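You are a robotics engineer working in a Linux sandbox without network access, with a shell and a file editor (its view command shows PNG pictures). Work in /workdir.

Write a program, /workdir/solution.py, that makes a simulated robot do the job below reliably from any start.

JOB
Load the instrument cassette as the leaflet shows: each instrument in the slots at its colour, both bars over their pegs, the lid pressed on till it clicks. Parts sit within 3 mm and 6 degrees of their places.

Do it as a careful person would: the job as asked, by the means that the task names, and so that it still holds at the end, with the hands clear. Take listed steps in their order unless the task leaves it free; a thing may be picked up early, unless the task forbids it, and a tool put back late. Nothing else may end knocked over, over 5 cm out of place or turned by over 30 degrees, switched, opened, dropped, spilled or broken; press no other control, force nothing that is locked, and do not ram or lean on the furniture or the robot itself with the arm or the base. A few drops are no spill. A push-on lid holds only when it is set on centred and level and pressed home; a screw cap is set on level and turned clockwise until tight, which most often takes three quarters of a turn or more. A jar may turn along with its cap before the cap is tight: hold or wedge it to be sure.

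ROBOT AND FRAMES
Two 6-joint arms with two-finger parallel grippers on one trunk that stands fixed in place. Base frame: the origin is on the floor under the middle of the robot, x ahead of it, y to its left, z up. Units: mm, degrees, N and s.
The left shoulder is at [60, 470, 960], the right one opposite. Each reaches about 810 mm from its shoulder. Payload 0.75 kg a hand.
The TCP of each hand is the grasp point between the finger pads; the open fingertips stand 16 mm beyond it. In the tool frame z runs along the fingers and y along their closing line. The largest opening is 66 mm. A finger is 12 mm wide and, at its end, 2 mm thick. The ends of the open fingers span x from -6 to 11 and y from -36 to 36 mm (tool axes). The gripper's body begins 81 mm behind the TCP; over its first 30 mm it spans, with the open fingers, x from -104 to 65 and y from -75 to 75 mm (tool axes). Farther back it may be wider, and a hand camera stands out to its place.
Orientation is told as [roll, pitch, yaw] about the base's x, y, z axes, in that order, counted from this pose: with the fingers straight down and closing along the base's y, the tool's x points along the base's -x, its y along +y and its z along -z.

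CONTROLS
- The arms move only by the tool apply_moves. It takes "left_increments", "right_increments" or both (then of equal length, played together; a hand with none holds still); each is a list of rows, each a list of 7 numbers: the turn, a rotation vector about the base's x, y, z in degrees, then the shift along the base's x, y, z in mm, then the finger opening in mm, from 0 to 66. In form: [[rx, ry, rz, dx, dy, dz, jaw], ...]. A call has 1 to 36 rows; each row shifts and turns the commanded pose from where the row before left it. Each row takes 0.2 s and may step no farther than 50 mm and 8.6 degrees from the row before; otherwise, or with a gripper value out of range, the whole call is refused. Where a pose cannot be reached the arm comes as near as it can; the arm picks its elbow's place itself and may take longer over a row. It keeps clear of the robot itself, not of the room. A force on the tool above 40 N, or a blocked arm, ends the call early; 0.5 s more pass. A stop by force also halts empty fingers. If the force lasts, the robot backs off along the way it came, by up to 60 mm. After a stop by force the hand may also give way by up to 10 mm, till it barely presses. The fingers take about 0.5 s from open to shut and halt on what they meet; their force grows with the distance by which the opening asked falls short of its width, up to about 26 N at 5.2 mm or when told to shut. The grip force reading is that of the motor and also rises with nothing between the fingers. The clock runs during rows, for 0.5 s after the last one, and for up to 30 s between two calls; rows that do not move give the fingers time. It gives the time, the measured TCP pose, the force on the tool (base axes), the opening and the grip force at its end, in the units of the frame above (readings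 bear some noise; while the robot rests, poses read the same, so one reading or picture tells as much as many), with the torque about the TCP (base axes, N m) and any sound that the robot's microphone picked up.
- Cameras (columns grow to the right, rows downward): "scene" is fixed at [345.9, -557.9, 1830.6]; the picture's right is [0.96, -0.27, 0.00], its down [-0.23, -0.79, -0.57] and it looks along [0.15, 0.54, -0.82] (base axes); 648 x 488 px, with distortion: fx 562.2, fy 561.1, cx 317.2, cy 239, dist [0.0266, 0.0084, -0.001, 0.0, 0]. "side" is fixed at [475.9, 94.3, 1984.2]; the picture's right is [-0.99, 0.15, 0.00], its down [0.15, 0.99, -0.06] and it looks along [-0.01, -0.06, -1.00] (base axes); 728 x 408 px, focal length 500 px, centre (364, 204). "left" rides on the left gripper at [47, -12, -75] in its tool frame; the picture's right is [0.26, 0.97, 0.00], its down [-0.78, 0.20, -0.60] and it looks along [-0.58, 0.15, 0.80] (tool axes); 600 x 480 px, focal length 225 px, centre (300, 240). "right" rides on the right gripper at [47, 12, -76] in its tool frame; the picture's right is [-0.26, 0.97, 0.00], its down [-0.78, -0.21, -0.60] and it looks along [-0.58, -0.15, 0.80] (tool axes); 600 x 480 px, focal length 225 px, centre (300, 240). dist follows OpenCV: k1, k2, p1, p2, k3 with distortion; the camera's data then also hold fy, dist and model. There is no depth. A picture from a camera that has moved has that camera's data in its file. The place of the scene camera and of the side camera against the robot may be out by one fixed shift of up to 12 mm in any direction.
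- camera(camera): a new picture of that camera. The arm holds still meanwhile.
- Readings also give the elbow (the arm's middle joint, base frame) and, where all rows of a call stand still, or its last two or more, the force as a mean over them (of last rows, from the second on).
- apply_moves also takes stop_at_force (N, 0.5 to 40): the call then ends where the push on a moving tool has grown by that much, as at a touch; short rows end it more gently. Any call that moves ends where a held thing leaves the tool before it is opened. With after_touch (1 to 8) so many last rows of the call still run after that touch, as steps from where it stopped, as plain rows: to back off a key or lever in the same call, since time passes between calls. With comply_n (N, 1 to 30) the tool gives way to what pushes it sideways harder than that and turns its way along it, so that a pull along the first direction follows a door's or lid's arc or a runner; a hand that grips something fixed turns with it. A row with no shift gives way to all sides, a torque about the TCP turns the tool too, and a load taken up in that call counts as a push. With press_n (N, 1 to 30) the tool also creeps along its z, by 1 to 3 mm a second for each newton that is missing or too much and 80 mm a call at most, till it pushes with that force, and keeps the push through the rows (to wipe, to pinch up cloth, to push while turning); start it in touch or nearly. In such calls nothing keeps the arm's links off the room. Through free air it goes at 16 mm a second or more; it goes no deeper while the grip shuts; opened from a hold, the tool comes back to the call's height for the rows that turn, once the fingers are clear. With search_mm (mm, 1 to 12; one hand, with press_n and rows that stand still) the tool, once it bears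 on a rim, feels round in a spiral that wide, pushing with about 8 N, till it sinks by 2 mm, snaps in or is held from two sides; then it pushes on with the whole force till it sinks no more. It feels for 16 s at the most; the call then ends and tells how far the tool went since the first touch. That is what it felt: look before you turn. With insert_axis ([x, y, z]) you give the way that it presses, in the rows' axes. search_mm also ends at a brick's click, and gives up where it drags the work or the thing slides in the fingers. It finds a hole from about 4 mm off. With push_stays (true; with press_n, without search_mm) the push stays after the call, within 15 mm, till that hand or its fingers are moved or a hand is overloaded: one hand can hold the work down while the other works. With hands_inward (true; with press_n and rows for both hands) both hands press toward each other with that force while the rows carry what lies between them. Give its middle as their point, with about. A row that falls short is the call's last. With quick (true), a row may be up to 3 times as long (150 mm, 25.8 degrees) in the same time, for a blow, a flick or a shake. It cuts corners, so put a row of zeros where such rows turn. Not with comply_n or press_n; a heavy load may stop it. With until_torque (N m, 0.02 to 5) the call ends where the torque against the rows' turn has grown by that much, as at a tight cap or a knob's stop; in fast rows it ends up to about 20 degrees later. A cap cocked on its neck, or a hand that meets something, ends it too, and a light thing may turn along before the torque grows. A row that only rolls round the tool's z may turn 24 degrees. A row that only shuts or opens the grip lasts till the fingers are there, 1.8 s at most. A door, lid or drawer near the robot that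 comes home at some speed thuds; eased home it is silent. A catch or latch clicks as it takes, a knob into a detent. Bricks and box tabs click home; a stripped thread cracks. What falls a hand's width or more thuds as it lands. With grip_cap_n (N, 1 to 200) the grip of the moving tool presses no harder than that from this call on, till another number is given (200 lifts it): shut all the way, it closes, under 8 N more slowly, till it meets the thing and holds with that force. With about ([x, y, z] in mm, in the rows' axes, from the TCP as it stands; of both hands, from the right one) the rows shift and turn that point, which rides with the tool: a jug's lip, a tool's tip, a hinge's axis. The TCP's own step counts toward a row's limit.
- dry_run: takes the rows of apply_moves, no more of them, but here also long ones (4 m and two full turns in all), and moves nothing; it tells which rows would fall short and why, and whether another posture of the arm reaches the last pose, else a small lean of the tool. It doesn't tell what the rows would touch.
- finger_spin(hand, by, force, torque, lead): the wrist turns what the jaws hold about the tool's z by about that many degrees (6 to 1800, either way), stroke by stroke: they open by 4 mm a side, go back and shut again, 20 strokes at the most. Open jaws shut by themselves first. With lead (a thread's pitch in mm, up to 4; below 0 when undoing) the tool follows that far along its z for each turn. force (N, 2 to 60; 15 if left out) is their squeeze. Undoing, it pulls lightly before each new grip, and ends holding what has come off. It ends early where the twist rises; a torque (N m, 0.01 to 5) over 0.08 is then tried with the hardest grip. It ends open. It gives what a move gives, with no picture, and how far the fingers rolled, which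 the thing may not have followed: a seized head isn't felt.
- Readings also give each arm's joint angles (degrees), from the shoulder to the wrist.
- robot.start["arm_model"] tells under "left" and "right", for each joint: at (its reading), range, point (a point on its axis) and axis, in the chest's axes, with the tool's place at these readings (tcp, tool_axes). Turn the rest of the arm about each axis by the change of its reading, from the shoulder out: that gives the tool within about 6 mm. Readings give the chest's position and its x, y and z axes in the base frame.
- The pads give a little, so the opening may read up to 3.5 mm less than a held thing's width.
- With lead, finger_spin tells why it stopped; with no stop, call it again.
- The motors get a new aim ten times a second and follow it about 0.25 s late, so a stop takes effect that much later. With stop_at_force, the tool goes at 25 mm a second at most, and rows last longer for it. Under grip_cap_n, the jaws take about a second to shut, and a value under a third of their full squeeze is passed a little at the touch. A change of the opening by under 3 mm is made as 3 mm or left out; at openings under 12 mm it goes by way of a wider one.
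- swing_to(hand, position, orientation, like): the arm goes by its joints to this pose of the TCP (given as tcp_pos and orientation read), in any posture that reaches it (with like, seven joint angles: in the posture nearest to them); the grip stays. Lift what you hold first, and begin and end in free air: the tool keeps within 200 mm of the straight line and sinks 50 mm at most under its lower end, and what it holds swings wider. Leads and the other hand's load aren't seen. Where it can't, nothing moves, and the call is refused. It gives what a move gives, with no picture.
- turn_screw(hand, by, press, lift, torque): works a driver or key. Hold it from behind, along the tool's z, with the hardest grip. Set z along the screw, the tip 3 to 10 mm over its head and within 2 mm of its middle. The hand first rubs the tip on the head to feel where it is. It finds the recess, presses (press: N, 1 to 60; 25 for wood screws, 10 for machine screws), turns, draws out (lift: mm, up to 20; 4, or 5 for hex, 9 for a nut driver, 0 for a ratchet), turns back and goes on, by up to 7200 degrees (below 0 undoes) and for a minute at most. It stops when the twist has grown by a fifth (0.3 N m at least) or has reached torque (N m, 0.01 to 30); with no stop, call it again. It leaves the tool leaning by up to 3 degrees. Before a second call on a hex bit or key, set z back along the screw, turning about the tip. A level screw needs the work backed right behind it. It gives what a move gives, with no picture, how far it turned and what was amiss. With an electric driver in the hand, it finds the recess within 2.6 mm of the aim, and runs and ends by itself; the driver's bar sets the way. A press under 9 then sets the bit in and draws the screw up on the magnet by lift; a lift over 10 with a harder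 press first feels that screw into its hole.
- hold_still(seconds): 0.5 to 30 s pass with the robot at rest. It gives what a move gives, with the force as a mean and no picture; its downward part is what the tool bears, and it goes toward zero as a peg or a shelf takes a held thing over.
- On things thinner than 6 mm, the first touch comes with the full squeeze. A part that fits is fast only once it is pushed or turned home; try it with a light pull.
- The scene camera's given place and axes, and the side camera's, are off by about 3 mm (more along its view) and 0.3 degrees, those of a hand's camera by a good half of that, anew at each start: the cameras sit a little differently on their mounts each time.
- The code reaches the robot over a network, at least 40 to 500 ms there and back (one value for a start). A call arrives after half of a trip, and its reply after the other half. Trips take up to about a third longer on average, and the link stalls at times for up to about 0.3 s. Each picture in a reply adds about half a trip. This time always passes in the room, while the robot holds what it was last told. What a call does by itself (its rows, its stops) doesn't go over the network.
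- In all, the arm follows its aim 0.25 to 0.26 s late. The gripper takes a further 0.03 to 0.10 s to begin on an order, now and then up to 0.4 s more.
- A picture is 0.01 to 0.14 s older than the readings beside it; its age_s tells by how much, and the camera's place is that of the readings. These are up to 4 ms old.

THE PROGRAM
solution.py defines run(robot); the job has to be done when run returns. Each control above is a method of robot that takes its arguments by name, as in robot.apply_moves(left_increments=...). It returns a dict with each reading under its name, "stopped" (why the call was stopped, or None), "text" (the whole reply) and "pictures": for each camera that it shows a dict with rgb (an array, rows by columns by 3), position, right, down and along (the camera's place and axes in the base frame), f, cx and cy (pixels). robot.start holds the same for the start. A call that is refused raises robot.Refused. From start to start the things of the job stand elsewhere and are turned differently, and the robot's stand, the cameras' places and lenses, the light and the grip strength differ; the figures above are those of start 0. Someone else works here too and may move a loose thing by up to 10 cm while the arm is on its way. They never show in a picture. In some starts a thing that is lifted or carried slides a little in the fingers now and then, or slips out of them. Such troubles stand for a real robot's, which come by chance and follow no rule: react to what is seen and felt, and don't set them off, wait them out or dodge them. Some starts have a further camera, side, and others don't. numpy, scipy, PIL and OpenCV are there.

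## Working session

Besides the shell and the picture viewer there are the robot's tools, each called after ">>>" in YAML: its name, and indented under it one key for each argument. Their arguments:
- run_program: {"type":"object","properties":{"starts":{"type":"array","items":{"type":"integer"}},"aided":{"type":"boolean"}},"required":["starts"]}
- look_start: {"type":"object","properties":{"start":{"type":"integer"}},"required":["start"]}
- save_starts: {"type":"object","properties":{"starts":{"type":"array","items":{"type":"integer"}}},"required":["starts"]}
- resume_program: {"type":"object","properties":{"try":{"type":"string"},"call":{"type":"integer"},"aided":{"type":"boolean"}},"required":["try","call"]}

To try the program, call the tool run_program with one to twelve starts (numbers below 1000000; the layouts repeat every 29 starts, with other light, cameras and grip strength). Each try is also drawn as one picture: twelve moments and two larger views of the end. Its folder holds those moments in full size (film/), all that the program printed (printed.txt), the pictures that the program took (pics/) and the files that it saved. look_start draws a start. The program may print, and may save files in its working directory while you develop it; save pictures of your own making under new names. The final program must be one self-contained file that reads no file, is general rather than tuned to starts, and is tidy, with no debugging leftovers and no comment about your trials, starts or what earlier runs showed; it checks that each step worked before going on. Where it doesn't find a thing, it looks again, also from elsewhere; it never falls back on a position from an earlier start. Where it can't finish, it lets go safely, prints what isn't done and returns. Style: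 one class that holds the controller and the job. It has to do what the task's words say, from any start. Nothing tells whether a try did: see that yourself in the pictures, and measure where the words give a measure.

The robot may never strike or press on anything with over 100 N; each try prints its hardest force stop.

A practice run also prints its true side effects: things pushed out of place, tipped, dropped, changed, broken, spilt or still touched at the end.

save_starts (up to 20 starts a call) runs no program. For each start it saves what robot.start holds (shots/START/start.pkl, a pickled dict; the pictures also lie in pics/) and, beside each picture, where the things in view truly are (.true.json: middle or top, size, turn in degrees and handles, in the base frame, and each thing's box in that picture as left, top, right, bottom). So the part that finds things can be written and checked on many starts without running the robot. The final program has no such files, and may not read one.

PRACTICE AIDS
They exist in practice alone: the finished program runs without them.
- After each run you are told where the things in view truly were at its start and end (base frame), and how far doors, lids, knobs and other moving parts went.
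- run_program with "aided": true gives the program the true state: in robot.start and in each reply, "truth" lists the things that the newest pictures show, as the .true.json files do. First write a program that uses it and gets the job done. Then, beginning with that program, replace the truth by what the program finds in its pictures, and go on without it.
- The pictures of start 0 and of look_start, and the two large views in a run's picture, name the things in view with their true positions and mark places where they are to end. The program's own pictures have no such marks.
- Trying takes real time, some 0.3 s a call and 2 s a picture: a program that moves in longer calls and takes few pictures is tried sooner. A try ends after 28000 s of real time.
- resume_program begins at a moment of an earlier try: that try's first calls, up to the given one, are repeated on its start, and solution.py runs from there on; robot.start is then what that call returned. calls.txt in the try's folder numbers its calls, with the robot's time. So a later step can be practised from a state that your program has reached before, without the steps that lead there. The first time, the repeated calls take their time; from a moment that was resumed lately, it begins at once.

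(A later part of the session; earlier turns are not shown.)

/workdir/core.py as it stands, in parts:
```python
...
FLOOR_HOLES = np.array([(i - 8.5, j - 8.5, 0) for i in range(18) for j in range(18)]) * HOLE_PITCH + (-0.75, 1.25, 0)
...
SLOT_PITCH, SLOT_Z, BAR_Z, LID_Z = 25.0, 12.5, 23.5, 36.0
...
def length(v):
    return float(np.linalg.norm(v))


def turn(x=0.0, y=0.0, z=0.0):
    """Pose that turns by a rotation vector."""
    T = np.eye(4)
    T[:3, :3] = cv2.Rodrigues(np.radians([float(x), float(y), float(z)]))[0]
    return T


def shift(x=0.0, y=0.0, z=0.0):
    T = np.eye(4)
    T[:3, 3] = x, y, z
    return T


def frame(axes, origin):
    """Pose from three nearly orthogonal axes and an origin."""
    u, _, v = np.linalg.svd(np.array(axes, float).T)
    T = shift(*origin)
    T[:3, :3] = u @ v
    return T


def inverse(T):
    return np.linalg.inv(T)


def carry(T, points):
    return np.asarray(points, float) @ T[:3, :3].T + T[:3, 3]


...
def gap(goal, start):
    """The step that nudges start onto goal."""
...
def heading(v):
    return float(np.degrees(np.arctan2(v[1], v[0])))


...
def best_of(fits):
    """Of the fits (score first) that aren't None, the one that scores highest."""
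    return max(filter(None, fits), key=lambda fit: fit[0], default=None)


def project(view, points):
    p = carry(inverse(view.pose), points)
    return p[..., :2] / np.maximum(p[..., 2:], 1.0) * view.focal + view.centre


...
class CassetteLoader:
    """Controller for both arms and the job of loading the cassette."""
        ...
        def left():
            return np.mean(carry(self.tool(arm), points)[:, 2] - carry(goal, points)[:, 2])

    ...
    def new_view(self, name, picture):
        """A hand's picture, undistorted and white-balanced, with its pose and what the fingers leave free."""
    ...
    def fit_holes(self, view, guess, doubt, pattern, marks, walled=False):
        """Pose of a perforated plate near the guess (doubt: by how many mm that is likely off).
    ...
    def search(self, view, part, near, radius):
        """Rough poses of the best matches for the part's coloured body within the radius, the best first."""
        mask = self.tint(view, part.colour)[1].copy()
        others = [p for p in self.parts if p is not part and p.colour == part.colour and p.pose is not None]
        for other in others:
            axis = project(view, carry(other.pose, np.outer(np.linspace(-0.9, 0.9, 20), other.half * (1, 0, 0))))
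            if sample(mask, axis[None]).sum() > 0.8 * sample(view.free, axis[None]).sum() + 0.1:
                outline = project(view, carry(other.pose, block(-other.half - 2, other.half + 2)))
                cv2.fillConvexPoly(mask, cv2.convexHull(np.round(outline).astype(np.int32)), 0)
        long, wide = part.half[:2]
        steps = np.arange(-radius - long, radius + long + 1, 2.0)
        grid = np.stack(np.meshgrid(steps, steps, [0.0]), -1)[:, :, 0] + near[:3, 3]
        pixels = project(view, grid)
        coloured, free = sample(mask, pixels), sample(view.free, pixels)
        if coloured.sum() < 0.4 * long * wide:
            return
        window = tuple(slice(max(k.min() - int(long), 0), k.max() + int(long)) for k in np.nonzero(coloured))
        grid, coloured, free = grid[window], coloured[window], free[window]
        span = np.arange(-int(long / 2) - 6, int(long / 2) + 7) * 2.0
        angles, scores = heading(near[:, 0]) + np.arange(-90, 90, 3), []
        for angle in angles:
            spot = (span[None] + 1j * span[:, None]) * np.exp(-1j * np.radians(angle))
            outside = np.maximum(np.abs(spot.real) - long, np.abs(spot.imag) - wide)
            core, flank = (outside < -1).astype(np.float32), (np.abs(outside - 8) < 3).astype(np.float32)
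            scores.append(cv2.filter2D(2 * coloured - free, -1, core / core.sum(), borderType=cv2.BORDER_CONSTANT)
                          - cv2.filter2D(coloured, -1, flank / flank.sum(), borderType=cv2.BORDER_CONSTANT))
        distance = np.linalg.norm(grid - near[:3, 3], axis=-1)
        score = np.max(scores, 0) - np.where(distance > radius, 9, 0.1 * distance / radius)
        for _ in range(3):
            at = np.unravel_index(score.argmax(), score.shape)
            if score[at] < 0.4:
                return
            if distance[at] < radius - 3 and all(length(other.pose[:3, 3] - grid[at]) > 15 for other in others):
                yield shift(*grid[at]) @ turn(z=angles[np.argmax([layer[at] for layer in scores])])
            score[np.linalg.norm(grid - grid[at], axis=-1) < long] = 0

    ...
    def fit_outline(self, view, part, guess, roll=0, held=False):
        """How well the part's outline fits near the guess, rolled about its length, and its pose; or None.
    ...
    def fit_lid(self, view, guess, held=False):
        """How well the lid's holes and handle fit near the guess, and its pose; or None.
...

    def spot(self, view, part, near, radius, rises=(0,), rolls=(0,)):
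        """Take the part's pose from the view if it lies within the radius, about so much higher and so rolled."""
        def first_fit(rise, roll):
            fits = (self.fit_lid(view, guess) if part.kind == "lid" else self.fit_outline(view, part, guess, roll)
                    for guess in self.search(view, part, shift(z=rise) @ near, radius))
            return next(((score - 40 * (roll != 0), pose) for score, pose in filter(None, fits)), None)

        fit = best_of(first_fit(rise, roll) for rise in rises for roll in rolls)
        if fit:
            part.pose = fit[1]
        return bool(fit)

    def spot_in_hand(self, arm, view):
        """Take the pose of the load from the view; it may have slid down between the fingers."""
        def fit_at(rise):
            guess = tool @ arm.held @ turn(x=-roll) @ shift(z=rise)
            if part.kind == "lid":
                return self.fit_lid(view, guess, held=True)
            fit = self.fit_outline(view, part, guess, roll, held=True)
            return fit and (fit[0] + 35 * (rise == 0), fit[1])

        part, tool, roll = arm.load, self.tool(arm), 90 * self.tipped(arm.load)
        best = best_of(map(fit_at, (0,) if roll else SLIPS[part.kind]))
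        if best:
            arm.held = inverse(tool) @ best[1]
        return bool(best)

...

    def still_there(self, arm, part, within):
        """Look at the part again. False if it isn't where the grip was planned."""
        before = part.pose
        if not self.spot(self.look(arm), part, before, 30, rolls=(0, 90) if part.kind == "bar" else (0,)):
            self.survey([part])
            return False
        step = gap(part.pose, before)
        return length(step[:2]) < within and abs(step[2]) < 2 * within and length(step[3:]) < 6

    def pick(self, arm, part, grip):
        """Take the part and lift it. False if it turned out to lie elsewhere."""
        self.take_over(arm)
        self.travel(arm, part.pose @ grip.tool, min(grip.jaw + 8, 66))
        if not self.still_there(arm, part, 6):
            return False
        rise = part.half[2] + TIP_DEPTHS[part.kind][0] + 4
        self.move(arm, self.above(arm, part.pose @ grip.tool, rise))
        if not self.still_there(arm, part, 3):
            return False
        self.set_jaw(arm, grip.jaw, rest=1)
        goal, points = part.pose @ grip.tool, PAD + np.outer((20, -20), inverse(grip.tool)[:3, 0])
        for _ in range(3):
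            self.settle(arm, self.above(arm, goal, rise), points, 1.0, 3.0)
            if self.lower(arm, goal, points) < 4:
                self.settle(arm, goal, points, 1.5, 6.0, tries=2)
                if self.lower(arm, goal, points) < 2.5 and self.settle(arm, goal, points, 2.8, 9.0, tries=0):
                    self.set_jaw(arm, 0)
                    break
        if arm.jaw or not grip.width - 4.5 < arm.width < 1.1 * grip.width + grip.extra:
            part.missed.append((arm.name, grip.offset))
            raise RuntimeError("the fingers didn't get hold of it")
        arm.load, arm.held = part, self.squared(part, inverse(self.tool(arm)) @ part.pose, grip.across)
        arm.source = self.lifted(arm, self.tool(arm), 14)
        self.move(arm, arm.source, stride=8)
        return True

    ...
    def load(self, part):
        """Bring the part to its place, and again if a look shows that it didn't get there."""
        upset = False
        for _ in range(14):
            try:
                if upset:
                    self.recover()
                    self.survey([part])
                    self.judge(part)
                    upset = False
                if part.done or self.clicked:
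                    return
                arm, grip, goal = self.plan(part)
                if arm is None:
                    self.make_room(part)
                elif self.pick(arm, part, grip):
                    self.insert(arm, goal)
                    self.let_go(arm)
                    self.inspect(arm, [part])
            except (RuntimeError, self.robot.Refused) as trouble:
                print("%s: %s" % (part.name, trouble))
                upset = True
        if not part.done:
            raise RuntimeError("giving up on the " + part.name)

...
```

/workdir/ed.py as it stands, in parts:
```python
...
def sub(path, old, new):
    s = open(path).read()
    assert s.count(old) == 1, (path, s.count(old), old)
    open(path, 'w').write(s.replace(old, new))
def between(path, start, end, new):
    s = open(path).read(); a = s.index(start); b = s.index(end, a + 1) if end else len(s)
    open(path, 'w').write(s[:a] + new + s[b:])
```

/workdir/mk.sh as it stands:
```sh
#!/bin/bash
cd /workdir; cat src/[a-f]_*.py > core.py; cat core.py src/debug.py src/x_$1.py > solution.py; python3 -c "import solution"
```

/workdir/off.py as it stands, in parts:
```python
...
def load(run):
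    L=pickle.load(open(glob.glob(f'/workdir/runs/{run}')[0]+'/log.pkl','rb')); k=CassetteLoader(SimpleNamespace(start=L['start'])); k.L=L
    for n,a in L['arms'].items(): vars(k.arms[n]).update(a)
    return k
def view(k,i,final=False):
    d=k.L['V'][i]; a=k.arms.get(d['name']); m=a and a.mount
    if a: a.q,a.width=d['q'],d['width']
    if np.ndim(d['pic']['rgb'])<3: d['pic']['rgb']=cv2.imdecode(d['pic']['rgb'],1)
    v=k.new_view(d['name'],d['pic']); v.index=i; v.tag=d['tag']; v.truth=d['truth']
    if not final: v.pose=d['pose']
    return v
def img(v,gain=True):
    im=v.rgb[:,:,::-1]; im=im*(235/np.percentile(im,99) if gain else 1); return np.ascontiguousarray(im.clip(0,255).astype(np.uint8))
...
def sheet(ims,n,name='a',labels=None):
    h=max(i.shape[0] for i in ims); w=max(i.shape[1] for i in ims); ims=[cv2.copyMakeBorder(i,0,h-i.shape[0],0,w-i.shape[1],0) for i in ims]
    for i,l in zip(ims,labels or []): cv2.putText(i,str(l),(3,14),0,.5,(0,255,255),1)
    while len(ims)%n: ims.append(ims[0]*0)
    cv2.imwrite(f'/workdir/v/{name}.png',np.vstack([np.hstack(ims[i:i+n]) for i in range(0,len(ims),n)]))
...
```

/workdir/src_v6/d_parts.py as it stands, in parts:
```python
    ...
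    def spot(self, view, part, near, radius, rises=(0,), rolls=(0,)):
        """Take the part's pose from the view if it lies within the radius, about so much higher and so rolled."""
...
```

View /workdir/v/b.png

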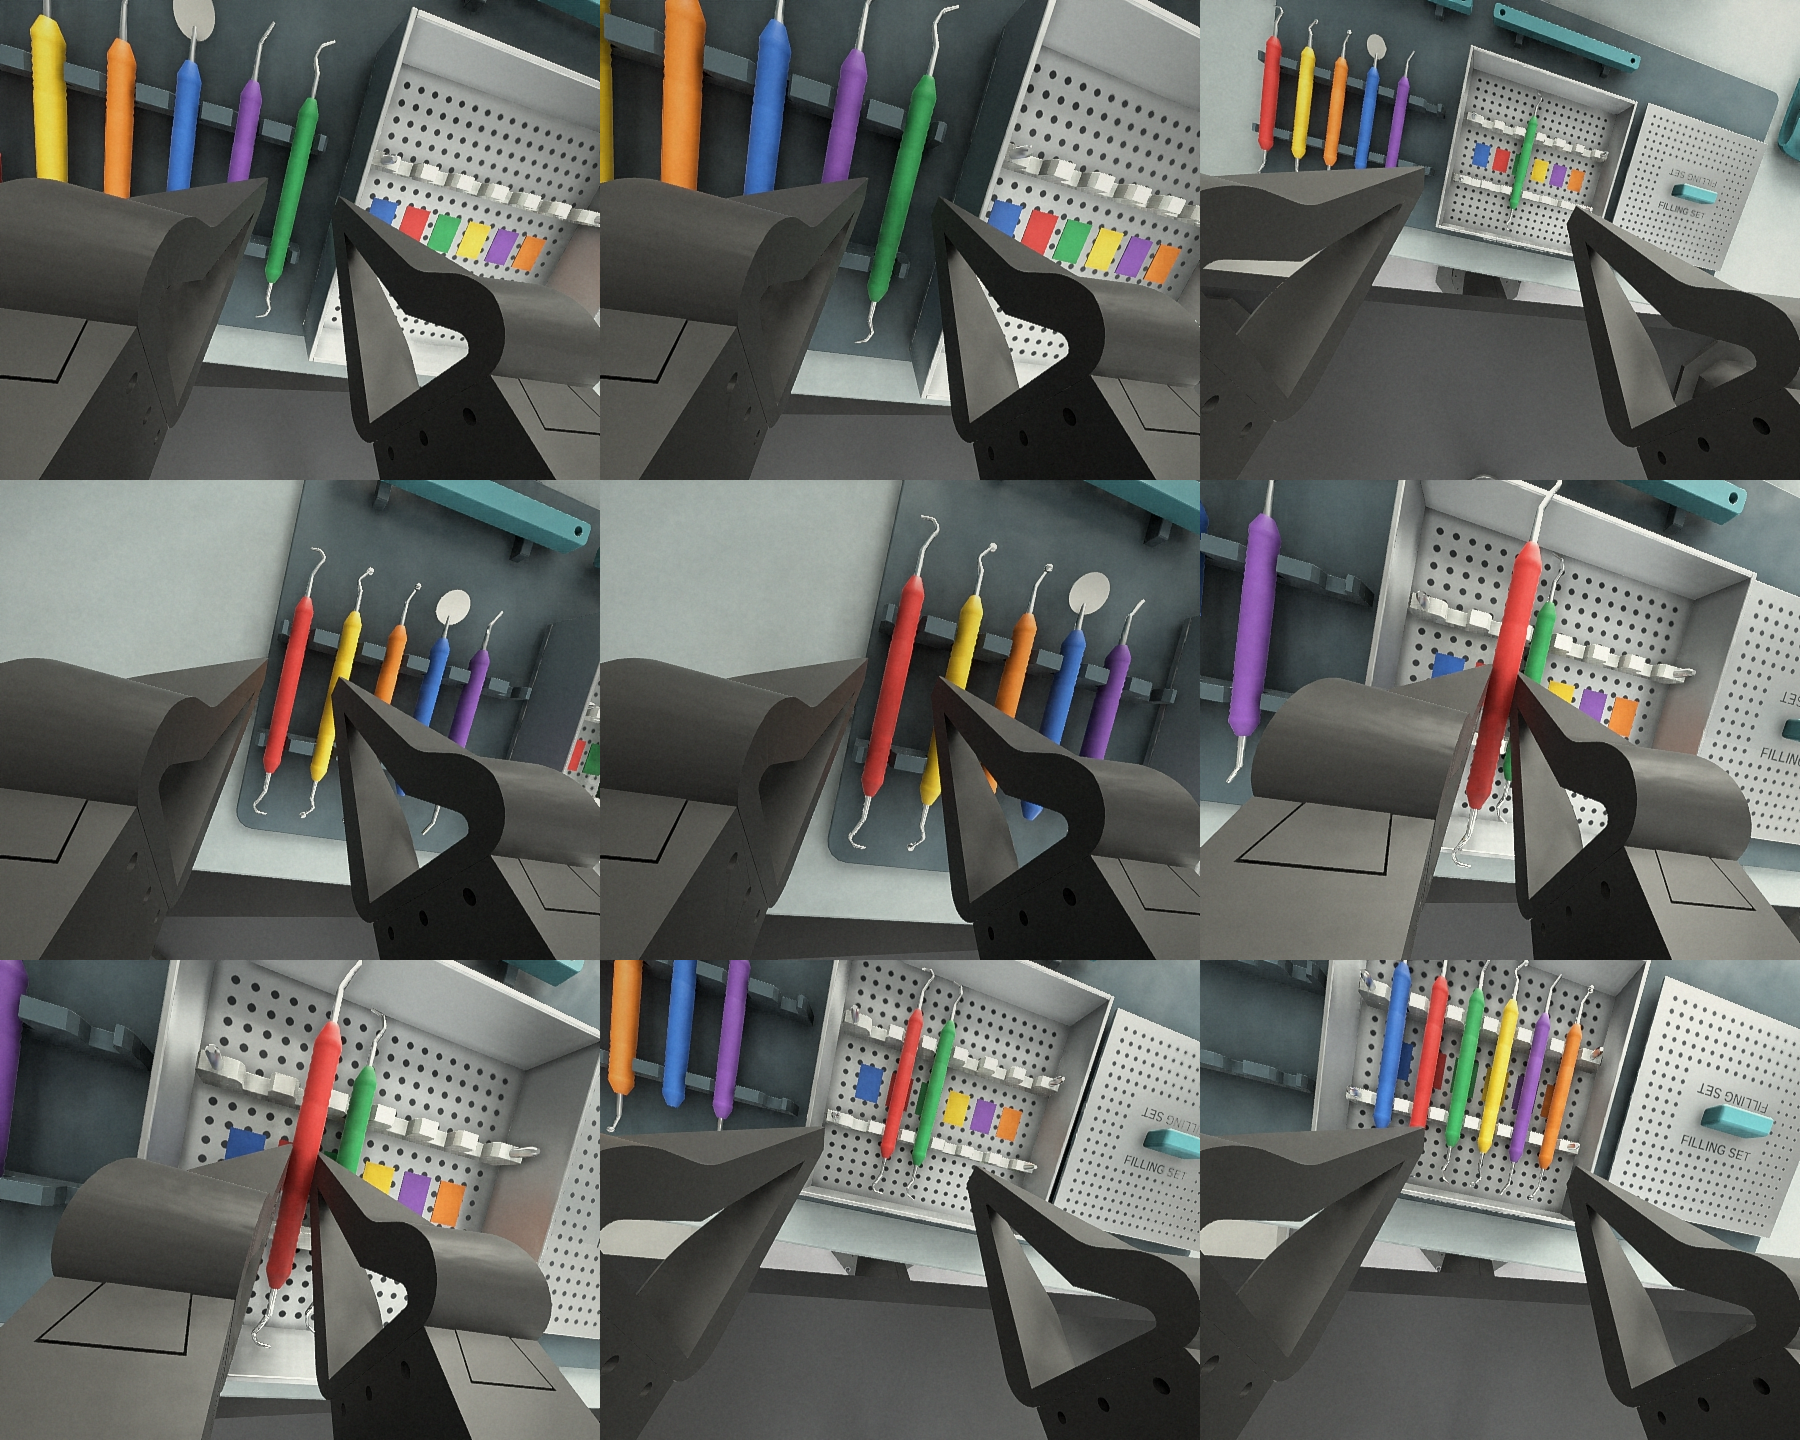

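```bash
cd /workdir && cat > u38.py <<'E'
from off import *
import json
from PIL import Image
def p6(T): return np.round(np.append(T[:3,3], [np.degrees(np.arcsin(T[2,1])), np.degrees(np.arcsin(T[2,0])), heading(T[:,0])]), 1)
k=load('043_start366'); k.slots=k.L['slots']
for p in k.parts[:6]: p.home=shift(0,k.slots[p.colour],SLOT_Z); p.done=True
C=shift(463,106,913.5)@turn(z=10)
def V(n,w):
    d=json.load(open(f'runs/042_start366/pics/{n}_left.json')); d['rgb']=np.array(Image.open(f'runs/042_start366/pics/{n}_left.png').convert('RGB'))
    k.left.width=w; v=k.new_view('left',d)
    v.pose=inverse(C)@frame([d[x] for x in('right','down','along')],d['position'])
    marks={p.colour:carry(p.home,np.outer(np.linspace(-.85,.85,8),p.half*(1,0,0))) for p in k.parts[:6]}
    f=k.fit_holes(v,np.eye(4),15,FLOOR_HOLES,marks,walled=True)
    if f: v.pose=inverse(f[1])@v.pose
    v.ok=bool(f)
    return v
if __name__=='__main__':
    bar=k.parts[6]; k.parts[7].pose=inverse(C)@shift(607,124,921)@turn(z=-80)
    print('truth',p6(inverse(C)@shift(526,173,945)@turn(z=-74)))
    v=V(296,66); k.spot(v,bar,shift(60,50,10)@turn(z=-90),240,(0,-11,13,26)); print(296,v.ok,p6(bar.pose))
    for n in (298,304,306,308,310,313,315,317,319,321,323,325,328,330):
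        v=V(n,66 if n==298 else 34); b=bar.pose
        ok=k.spot(v,bar,bar.pose,30,rolls=(0,) if n==298 else (90,0)); print(n,v.ok,ok,p6(bar.pose),gap(bar.pose,b).round(1), k.last_fit[0], k.free_fit)
E
python3 u38.py; grep -n "last_fit\|free_fit" src/d_parts.py
```

```text
truth [ 73.7  55.   31.5   0.    0.  -84. ]
296 True [ 74.3  57.   28.3   0.1  -5.7 -85.1]
298 True True [ 73.4  55.8  31.    0.1  -8.9 -84. ] [-0.9 -1.2  2.7  3.2  0.3  1.1] (340, 335, 340, -0.08, 1) [ 5.29 -1.43  2.84  0.19  9.13  1.18 -0.09]
304 True True [ 72.   63.2  31.   -0.   -0.  -82. ] [-1.4  7.4  0.  -8.8 -1.   2. ] (268, 163, 275, 0.33, 0) [12.71  0.38  0.   -0.42 10.09  0.13  0.21]
306 True True [ 73.1  55.5  31.3  -0.1  -9.3 -83.8] [ 1.  -7.7  0.3  9.3  1.3 -1.7] (337, 327, 340, 0.03, 1) [12.22  1.36  0.35 -0.83  9.55 -1.7   0.09]
308 True True [ 72.2  63.1  31.3  -0.   -0.  -82.2] [-0.9  7.6  0.  -9.3 -1.3  1.5] (265, 162, 269, 0.39, 0) [12.51  0.69  0.   -0.28  9.96 -0.08  0.14]
310 True True [ 73.1  55.3  31.3  -0.1  -9.6 -83.8] [ 0.9 -7.8  0.   9.5  1.3 -1.5] (340, 328, 340, -0.05, 1) [ 7.97 -0.16  0.1   0.23  9.7  -1.59 -0.07]
313 True True [ 72.1  63.   31.3  -0.   -0.  -82.2] [-1.   7.7 -0.  -9.5 -1.3  1.6] (261, 158, 267, 0.24, 0) [12.22  0.73  0.   -0.25  9.89 -0.04  0.15]
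315 True True [ 73.1  55.3  31.3  -0.1  -9.6 -83.8] [ 1.  -7.7 -0.   9.5  1.3 -1.6] (339, 328, 340, -0.01, 1) [ 7.85 -0.07  0.03  0.46  9.64 -1.67 -0.04]
317 True True [ 72.2  63.   31.3  -0.   -0.  -82.1] [-1.   7.7  0.  -9.5 -1.3  1.7] (263, 159, 269, 0.3, 0) [12.39  0.73  0.   -0.3  10.07 -0.08  0.2 ]
319 True True [ 73.1  55.4  31.3  -0.1  -9.4 -83.8] [ 0.9 -7.6 -0.   9.4  1.3 -1.7] (340, 328, 340, -0.02, 1) [12.07  1.33  0.01 -0.58  9.69 -1.64  0.09]
321 True True [ 72.1  63.1  31.3  -0.   -0.  -82.2] [-0.9  7.7  0.  -9.4 -1.3  1.6] (265, 165, 271, 0.28, 0) [12.4   0.74  0.   -0.3   9.94 -0.08  0.18]
323 True True [ 73.1  55.3  31.3  -0.1  -9.5 -83.8] [ 1.  -7.7  0.   9.5  1.3 -1.6] (340, 325, 340, 0.02, 1) [ 7.83 -0.07  0.06  0.59  9.55 -1.66 -0.04]
325 True True [ 72.1  62.9  31.3  -0.   -0.  -82.1] [-1.   7.6  0.  -9.5 -1.3  1.7] (263, 161, 270, 0.22, 0) [12.41  0.72  0.   -0.31  9.99 -0.08  0.18]
328 True True [ 73.1  55.3  31.3  -0.1  -9.6 -83.8] [ 1.  -7.6  0.   9.5  1.3 -1.7] (336, 326, 340, -0.0, 1) [12.07  1.38  0.05 -0.48  9.77 -1.71  0.08]
330 True True [ 72.1  63.1  31.3  -0.   -0.  -82.1] [-1.   7.8  0.  -9.5 -1.3  1.7] (260, 155, 267, 0.25, 0) [12.5   0.71  0.   -0.26 10.21 -0.1   0.18]
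120:                self.free_fit = x.copy()
127:        self.last_fit = (len(points), int(support), int(visible), round(float(x[6]), 2), int(whole)), edges
```

```bash
cd /workdir && cat ed.py; echo ------; cat src/x_fault.py; echo ------; cat src/x_chaos.py; echo -----; cat u6.py; echo ----; cat t3.py
```

```text
A, B, C, D, E, F, G = ['/workdir/src/' + n for n in ('a_base.py', 'b_motion.py', 'c_vision.py', 'd_parts.py', 'e_plan.py', 'f_job.py', 'debug.py')]
def sub(path, old, new):
    s = open(path).read()
    assert s.count(old) == 1, (path, s.count(old), old)
    open(path, 'w').write(s.replace(old, new))
def between(path, start, end, new):
    s = open(path).read(); a = s.index(start); b = s.index(end, a + 1) if end else len(s)
    open(path, 'w').write(s[:a] + new + s[b:])
------
def body(k):
    faults = {'blue instrument', 'second bar', 'lid'}; check = k.check_load
    def check2(arm):
        if arm.load.name in faults:
            faults.remove(arm.load.name); raise RuntimeError('injected')
        return check(arm)
    k.check_load = check2
    k.run()
------
def body(k):
    rng = np.random.default_rng(int(np.asarray(k.robot.start['pictures']['left']['rgb']).sum()) % 100000)
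    names = [p.name for p in k.parts]; w = np.array([1] * 6 + [1.6, 1.6, 2.2])
    drops = set(rng.choice(names, 3, replace=False, p=w / w.sum())); moves = set(rng.choice(names, 2, replace=False))
    if RESUME: k.prepare = lambda: None; drops = moves = set()
    insert, load = k.insert, k.load
    def insert2(arm, goal):
        if arm.load.name in drops:
            drops.remove(arm.load.name); T = k.tool(arm); f = rng.uniform(0.1, 0.95)
            k.travel(arm, k.lifted(arm, nudged(T, gap(k.cassette @ goal @ inverse(arm.held), T) * f), 0))
            k.say('DROP', arm.load.name[:3], p6(k.tool(arm) @ arm.held)[[0, 1, 2, 5]], 'c%d' % k.calls)
            k.set_jaw(arm, 30); k.set_jaw(arm, 0)
            raise RuntimeError('')
        insert(arm, goal)
    def load2(part):
        if part.name in moves:
            moves.remove(part.name); a = rng.uniform(0, 6.3)
            part.pose = nudged(part.pose, np.array([np.cos(a), np.sin(a), 0, 0, 0, rng.uniform(-.4, .4)]) * rng.uniform(30, 100)); k.log('MOVE', part.name, p6(part.pose))
        load(part)
    recover = k.recover
    def recover2():
        k.checkpoint(); recover()
    k.insert, k.load, k.recover = insert2, load2, recover2
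    k.run()
-----
from off import *
k=load(sys.argv[1]); I=list(map(int,sys.argv[2:]))
sheet([show(k,i) for i in I],3,labels=I)
----
import sys,os,json; os.chdir('/workdir/v'); sys.path.insert(0,'/workdir')
from solution import *
import solution,mock,glob
solution.print=lambda *a,**k:(Dbg.out.append('[%s]'%a[0]) if ':' in str(a[0]) or not isinstance(a[0],str) else None)
REST=dict(zip([c+' instrument' for c in 'green purple blue orange yellow red'.split()],[shift(0,126+31*j,11.5) for j in range(6)]))
REST.update({'first bar':shift(145,193,7.5)@turn(z=-90),'second bar':shift(145,-7,7.5)@turn(z=-90)})
def spot(s,v,p,near,r,rises=0,rolls=0):
    if p.pose is None: p.pose=REST[p.name]
    return True
def set_jaw(s,a,o,rest=4,**k):
    mock.Mock.w=s.w; CassetteLoader.set_jaw(s,a,o,rest,**k)
pl=Dbg.plan
def plan(s,p):
    r=pl(s,p); s.w=r[1].width-1; g=r[1]; y=g.tool[:3,1]; z=g.tool[:3,2]
    s.out.append('%s:%s l%.0f r%.0f s%.0f o%.0f j%.0f%s'%(p.name[:3],r[0].name[0],np.degrees(np.arccos(-z[2])),np.degrees(np.arcsin(y[2])),wrapped(heading(y),90),carry(g.tool,PAD)[0]*np.sign(z[0] if abs(z[0])>abs(z[1]) else 1),g.jaw,(' H%.0f'%p6(r[2])[5])*(p.kind=='lid') if length((r[2]-p.home)[:2,3])<1 else ' STAGE%s'%p6(r[2])[[1,5]])); return r
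for n in map(int,sys.argv[1:]):
    TT={t['name']:t for f in glob.glob(f'../shots/{n}/pics/000_*.true.json') for t in json.load(open(f))['things']}; T=TT.get('instrument cassette',dict(centre=[548,113],yaw=-89)); W=shift(*T['centre'][:2],913.5)@turn(z=T['yaw']+90)
    l=TT['cassette lid']; REST['lid']=inverse(W)@shift(*l['centre'][:2],913.5+14.5)@turn(z=l['yaw'])
    Dbg.find_tags=lambda s,v:(W,'orange purple yellow green red blue'.split()); Dbg.sight_floor=lambda s,a,v:a.sightings.append(0) or True; Dbg.dump=lambda s:print(n,' | '.join(x for x in s.out if 'l30 r0 s0 o0' not in x.replace('-0','0')))
    Dbg.spot=spot; Dbg.misplacement=CassetteLoader.misplacement; Dbg.spot_in_hand=lambda *a:True; Dbg.set_jaw=set_jaw; Dbg.plan=plan; Dbg.out=[]; Dbg.checkpoint=lambda s:0; Dbg.press=lambda s,a:setattr(s,'clicked',True) or True; Dbg.say=Dbg.log; Dbg.new_view=lambda *a:SimpleNamespace(pose=0)
    try: run(mock.Mock(n))
    except Exception as e: traceback.print_exc(limit=-4)
```

```bash
cd /workdir && python3 - <<'E'
from ed import *
between(D,'    def spot(self, view','    def spot_in_hand','''    def spot(self, view, part, near, radius, rises=(0,), rolls=(0,)):
        """Take the part's pose from the view if it lies within the radius, about so much higher and so rolled.

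        It may lie level, or slope as it did before.
        """
        def first_fit(rise, roll, slope):
            for guess in self.search(view, part, shift(z=rise) @ near, radius):
                guess = guess @ turn(y=slope)
                fit = self.fit_lid(view, guess) if part.kind == "lid" else self.fit_outline(view, part, guess, roll)
                if fit:
                    return fit[0] - 40 * (roll != 0) - 10 * (slope != 0), fit[1]
            return None

        before = -np.degrees(np.arcsin(near[2, 0]))
        slopes = (0, before) if abs(before) > 2.5 else (0,)
        best = best_of(first_fit(*option) for option in product(rises, rolls, slopes))
        if best:
            part.pose = best[1]
        return bool(best)

''')
sub(F,'''    def still_there(self, arm, part, within):
        """Look at the part again. False if it isn't where the grip was planned."""''','''    def still_there(self, arm, part, within, leeway):
        """Look at the part again. False if it isn't where the grip was planned."""''')
sub(F,'''        step = gap(part.pose, before)
''','''        step = gap(part.pose, before) / leeway
''')
sub(F,'''    def pick(self, arm, part, grip):
        """Take the part and lift it. False if it turned out to lie elsewhere."""''','''    def pick(self, arm, part, grip, leeway):
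        """Take the part and lift it. False if it turned out to lie elsewhere; leeway scales how far off that is."""''')
sub(F,'self.still_there(arm, part, 6)','self.still_there(arm, part, 6, leeway)')
sub(F,'self.still_there(arm, part, 3)','self.still_there(arm, part, 3, leeway)')
sub(F,'for _ in range(14):','for attempt in range(14):')
sub(F,'self.pick(arm, part, grip):\n                    self.insert','self.pick(arm, part, grip, leeway=1 + attempt // 5):\n                    self.insert')
E
./mk.sh chaos && python3 u38.py | cut -c1-100
```

```text
truth [ 73.7  55.   31.5   0.    0.  -84. ]
296 True [ 74.3  57.   28.3   0.1  -5.7 -85.1]
298 True True [ 73.4  55.8  31.    0.1  -8.9 -84. ] [-0.9 -1.2  2.7  3.2  0.3  1.1] (339, 333, 340, 
304 True True [ 71.1  68.8  31.1   0.   -8.9 -83.7] [-2.3 13.   0.2 -0.   0.   0.3] (264, 238, 323, 
306 True True [ 73.1  55.5  31.3  -0.   -9.3 -83.8] [  2.  -13.3   0.1   0.5   0.1  -0. ] (270, 258,
308 True True [ 71.3  68.3  31.4  -0.   -9.3 -83.8] [-1.8 12.8  0.1  0.   0.  -0. ] (257, 242, 307, 
310 True True [ 73.1  55.3  31.3   0.   -9.6 -83.8] [  1.8 -13.   -0.1   0.2   0.    0. ] (271, 259,
313 True True [ 71.3  68.1  31.4  -0.   -9.6 -83.8] [-1.8 12.8  0.1 -0.   0.  -0. ] (254, 230, 301, 
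315 True True [ 73.1  55.3  31.3   0.   -9.6 -83.8] [  1.8 -12.8  -0.1   0.   -0.    0. ] (269, 255,
317 True True [ 71.3  68.1  31.4  -0.   -9.6 -83.9] [-1.8 12.8  0.1 -0.   0.  -0.1] (256, 241, 308, 
319 True True [ 73.1  55.4  31.3   0.   -9.4 -83.8] [  1.8 -12.7  -0.2  -0.2  -0.    0.1] (270, 258,
321 True True [ 71.3  68.2  31.4  -0.   -9.4 -83.8] [-1.8 12.8  0.1 -0.   0.  -0. ] (257, 242, 308, 
323 True True [ 73.1  55.4  31.3   0.   -9.5 -83.8] [  1.8 -12.8  -0.1   0.1  -0.    0. ] (272, 259,
325 True True [ 71.3  68.2  31.4  -0.   -9.5 -83.9] [-1.9 12.8  0.1 -0.   0.  -0.1] (255, 239, 309, 
328 True True [ 73.1  55.3  31.3   0.   -9.6 -83.8] [  1.9 -12.9  -0.1   0.1  -0.    0.1] (270, 257,
330 True True [ 71.3  68.   31.4  -0.   -9.6 -83.9] [-1.8 12.7  0.1 -0.   0.  -0.1] (256, 236, 301, 
```

```bash
cd /workdir && python3 - <<'E'
from ed import *
sub(D,'''            for guess in self.search(view, part, shift(z=rise) @ near, radius):
                guess = guess @ turn(y=slope)
''','''            plane = shift(*near[:3, 3] + (0, 0, rise)) @ turn(z=heading(near[:, 0])) @ turn(y=slope)
            for guess in self.search(view, part, plane, radius):
''')
sub(D,'''"""Rough poses of the best matches for the part's coloured body within the radius, the best first."""''','''"""Rough poses of the part's coloured body, in the plane of near and within the radius, the best first."""''')
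sub(D,'''        grid = np.stack(np.meshgrid(steps, steps, [0.0]), -1)[:, :, 0] + near[:3, 3]
''','''        grid = carry(near, np.stack(np.meshgrid(steps, steps, [0.0]), -1)[:, :, 0])
''')
sub(D,'angles, scores = heading(near[:, 0]) + np.arange(-90, 90, 3), []','angles, scores = np.arange(-90, 90, 3), []')
sub(D,'''                yield shift(*grid[at]) @ turn(z=angles[np.argmax([layer[at] for layer in scores])])''','''                angle = angles[np.argmax([layer[at] for layer in scores])]
                yield shift(*grid[at] - near[:3, 3]) @ near @ turn(z=angle)''')
E
./mk.sh chaos && python3 u38.py | cut -c1-100; ls runs | grep -E '^0(3[0-9]|40)' | tr '\n' ' '; for d in runs/03[0-9]*; do grep -l DROP $d/printed.txt; done 2>/dev/null | cut -d/ -f2 | tr '\n' ' '
```

```text
truth [ 73.7  55.   31.5   0.    0.  -84. ]
296 True [ 74.3  57.   28.3   0.1  -5.7 -85.1]
298 True True [ 73.4  55.8  31.    0.1  -8.9 -84. ] [-0.9 -1.2  2.7  3.1  0.3  1.1] (339, 332, 340, 
304 True True [ 72.7  56.1  31.    0.   -8.9 -83.8] [-0.7  0.3  0.1 -0.   0.   0.2] (279, 268, 279, 
306 True True [ 73.1  55.5  31.3   0.   -9.4 -83.8] [ 0.4 -0.6  0.3  0.5  0.1  0. ] (337, 325, 340, 
308 True True [ 72.9  55.6  31.3  -0.   -9.4 -83.8] [-0.2  0.1  0.  -0.   0.  -0.1] (272, 264, 272, 
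310 True True [ 73.1  55.3  31.3   0.   -9.6 -83.8] [ 0.2 -0.3  0.   0.2  0.   0. ] (340, 329, 340, 
313 True True [ 72.9  55.4  31.3  -0.   -9.6 -83.9] [-0.2  0.2  0.  -0.   0.  -0.1] (269, 260, 269, 
315 True True [ 73.1  55.3  31.3   0.   -9.6 -83.8] [ 0.2 -0.2 -0.   0.  -0.   0.1] (339, 327, 340, 
317 True True [ 72.9  55.4  31.3  -0.   -9.6 -83.9] [-0.2  0.2  0.  -0.   0.  -0.1] (273, 261, 273, 
319 True True [ 73.1  55.4  31.3   0.   -9.5 -83.8] [ 0.2 -0.  -0.1 -0.2 -0.   0.1] (340, 327, 340, 
321 True True [ 72.9  55.5  31.3  -0.   -9.5 -83.8] [-0.2  0.1  0.  -0.   0.  -0.1] (273, 267, 273, 
323 True True [ 73.1  55.3  31.3   0.   -9.6 -83.8] [ 0.2 -0.2 -0.   0.1 -0.   0. ] (340, 325, 340, 
325 True True [ 72.9  55.4  31.3  -0.   -9.6 -83.9] [-0.2  0.1  0.  -0.   0.  -0.1] (273, 261, 273, 
328 True True [ 73.1  55.2  31.3   0.   -9.6 -83.8] [ 0.2 -0.2  0.   0.1 -0.   0.1] (336, 326, 340, 
330 True True [ 72.9  55.3  31.4  -0.   -9.6 -83.9] [-0.2  0.1  0.  -0.   0.  -0.1] (269, 264, 269, 
030_start174 030_start176 030_start182 030_start183 030_start184 030_start185 030_start186 030_start188 030_start190 030_start193 030_start197 030_start198 031_start204 031_start206 031_start207 031_start208 031_start209 031_start213 031_start217 031_start218 031_start220 031_start221 031_start222 031_start226 032_start206 033_start203 033_start205 033_start210 033_start212 033_start216 033_start219 033_start223 033_start227 033_start228 033_start229 033_start230 033_start231 034_start203 035_start232 035_start235 035_start239 035_start240 035_start241 035_start242 035_start243 035_start245 035_start246 035_start248 035_start255 035_start261 036_start255 037_start255 038_start264 038_start268 038_start271 038_start273 038_start278 038_start279 038_start284 038_start285 038_start286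 038_start290 038_start293 038_start319 039_start304 039_start307 039_start313 039_start314 040_start322 040_start336 040_start342 040_start343 
```

```bash
cd /workdir && nproc && cat src_v6/[a-f]_*.py > core_old.py && cat > u39.py <<'E'
from off import *
import core_old
from multiprocessing import Pool
cv2.setNumThreads(1)
def job(run):
    k=load(run); o=core_old.CassetteLoader(SimpleNamespace(start=k.L['start'])); out=[]; n=0
    for i,d in enumerate(k.L['V']):
        if d['load']: continue
        for name,T in d['fits']:
            b=d['parts'][name]
            if b is None: continue
            far=T is not None and length((T-b)[:2,3])>27
            v=view(k,i); R=[]
            for s in (o,k):
                for p in s.parts: p.pose=d['parts'][p.name]
                p=[p for p in s.parts if p.name==name][0]
                ok=s.spot(v,p,shift(*b[:2,3],10)@turn(z=heading(b[:,0])),240,(0,-11,13,26)) if far else s.spot(v,p,b,30)
                R.append(p.pose if ok else None)
            n+=1
            if (R[0] is None)!=(R[1] is None): out.append((run,i,name,far,'old' if R[1] is None else 'new','only'))
            elif R[0] is not None:
                g=gap(R[1],R[0])
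                if length(g[:2])>1.2+far or abs(g[2])>2.5+2*far or length(g[3:])>2.5: out.append((run,i,name,far,g.round(1)))
    return n,out
if __name__=='__main__':
    runs=[r.split('/')[1] for p in sys.argv[1:] for r in sorted(glob.glob('runs/'+p))]
    with Pool(4) as P: R=P.map(job,runs,1)
    print(sum(r[0] for r in R))
    for r in R:
        for x in r[1]: print(*x)
E
OMP_NUM_THREADS=1 timeout 570 python3 u39.py '033*' '040*' '043*'
```

```text
2
726
033_start203 56 second bar False new only
033_start203 60 second bar False [-0.2  2.1 -3.1 -5.   0.7 -0.3]
033_start203 65 second bar False new only
033_start203 68 second bar False [ -0.7   3.6 -20.9   1.6   0.2  -0. ]
040_start336 59 second bar False [-0.7  1.9  0.1  4.   1.3  0.3]
040_start342 57 second bar False [  6.6 -10.8  -0.2   0.    0.    0.1]
040_start342 60 second bar False [ 0.6 -0.7 -7.8  0.9  0.6  0. ]
```

```bash
cd /workdir && cat > u40.py <<'E'
from off import *
import core_old
def p6(T): return np.round(np.append(T[:3,3], [np.degrees(np.arcsin(T[2,1])), np.degrees(np.arcsin(T[2,0])), heading(T[:,0])]), 1)
ims=[]
for run,i in [('033_start203',56),('033_start203',60),('033_start203',65),('033_start203',68),('040_start342',57),('040_start342',60)]:
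    k=load(run); o=core_old.CassetteLoader(SimpleNamespace(start=k.L['start'])); d=k.L['V'][i]; v=view(k,i); im=img(v); name='second bar'; b=d['parts'][name]
    print(run,i,'prior',p6(b))
    for s,c in ((o,(0,0,255)),(k,(0,255,255))):
        for p in s.parts: p.pose=d['parts'][p.name]
        p=s.parts[7]; ok=s.spot(v,p,b,30); print('   ',ok,p6(p.pose))
        if ok: cv2.polylines(im,[cv2.convexHull((project(v,carry(p.pose,p.hull))*16).astype(np.int32))],True,c,1,cv2.LINE_AA,4)
    ims.append(im)
sheet(ims,3)
E
python3 u40.py
```

```text
033_start203 56 prior [154.2 -10.2   9.6  -6.2   2.7 -81.2]
    False [154.2 -10.2   9.6  -6.2   2.7 -81.2]
    True [154.1  -9.6  10.2  -0.    2.7 -81.1]
033_start203 60 prior [155.  -10.3   7.    0.1   4.8 -82.6]
    True [154.7 -11.1  10.5   6.7   0.1 -81.3]
    True [154.5  -9.    7.4   5.2   4.9 -81.5]
033_start203 65 prior [154.1 -10.1   9.   -5.9   2.7 -81.2]
    False [154.1 -10.1   9.   -5.9   2.7 -81.2]
    True [152.   -5.  -13.3  -0.    2.7 -81.1]
033_start203 68 prior [154.5  -9.7   9.8   0.    3.2 -81.3]
    True [154.2  -8.5   7.7  -0.    4.8 -81.2]
    True [153.5  -4.9 -13.2  -0.    3.2 -81.2]
040_start342 57 prior [174.3  -2.6  11.3  10.9   1.7 -67.1]
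    True [181.1   6.1   9.8   0.   -2.8 -58.1]
    True [187.6  -4.8   9.6   0.   -2.8 -58. ]
040_start342 60 prior [192.   -2.3  -1.1   0.2  -5.5 -56.9]
    True [192.1  -3.    6.9   0.   -4.4 -56.4]
    True [192.8  -3.7  -0.9   0.   -5.5 -56.4]
```

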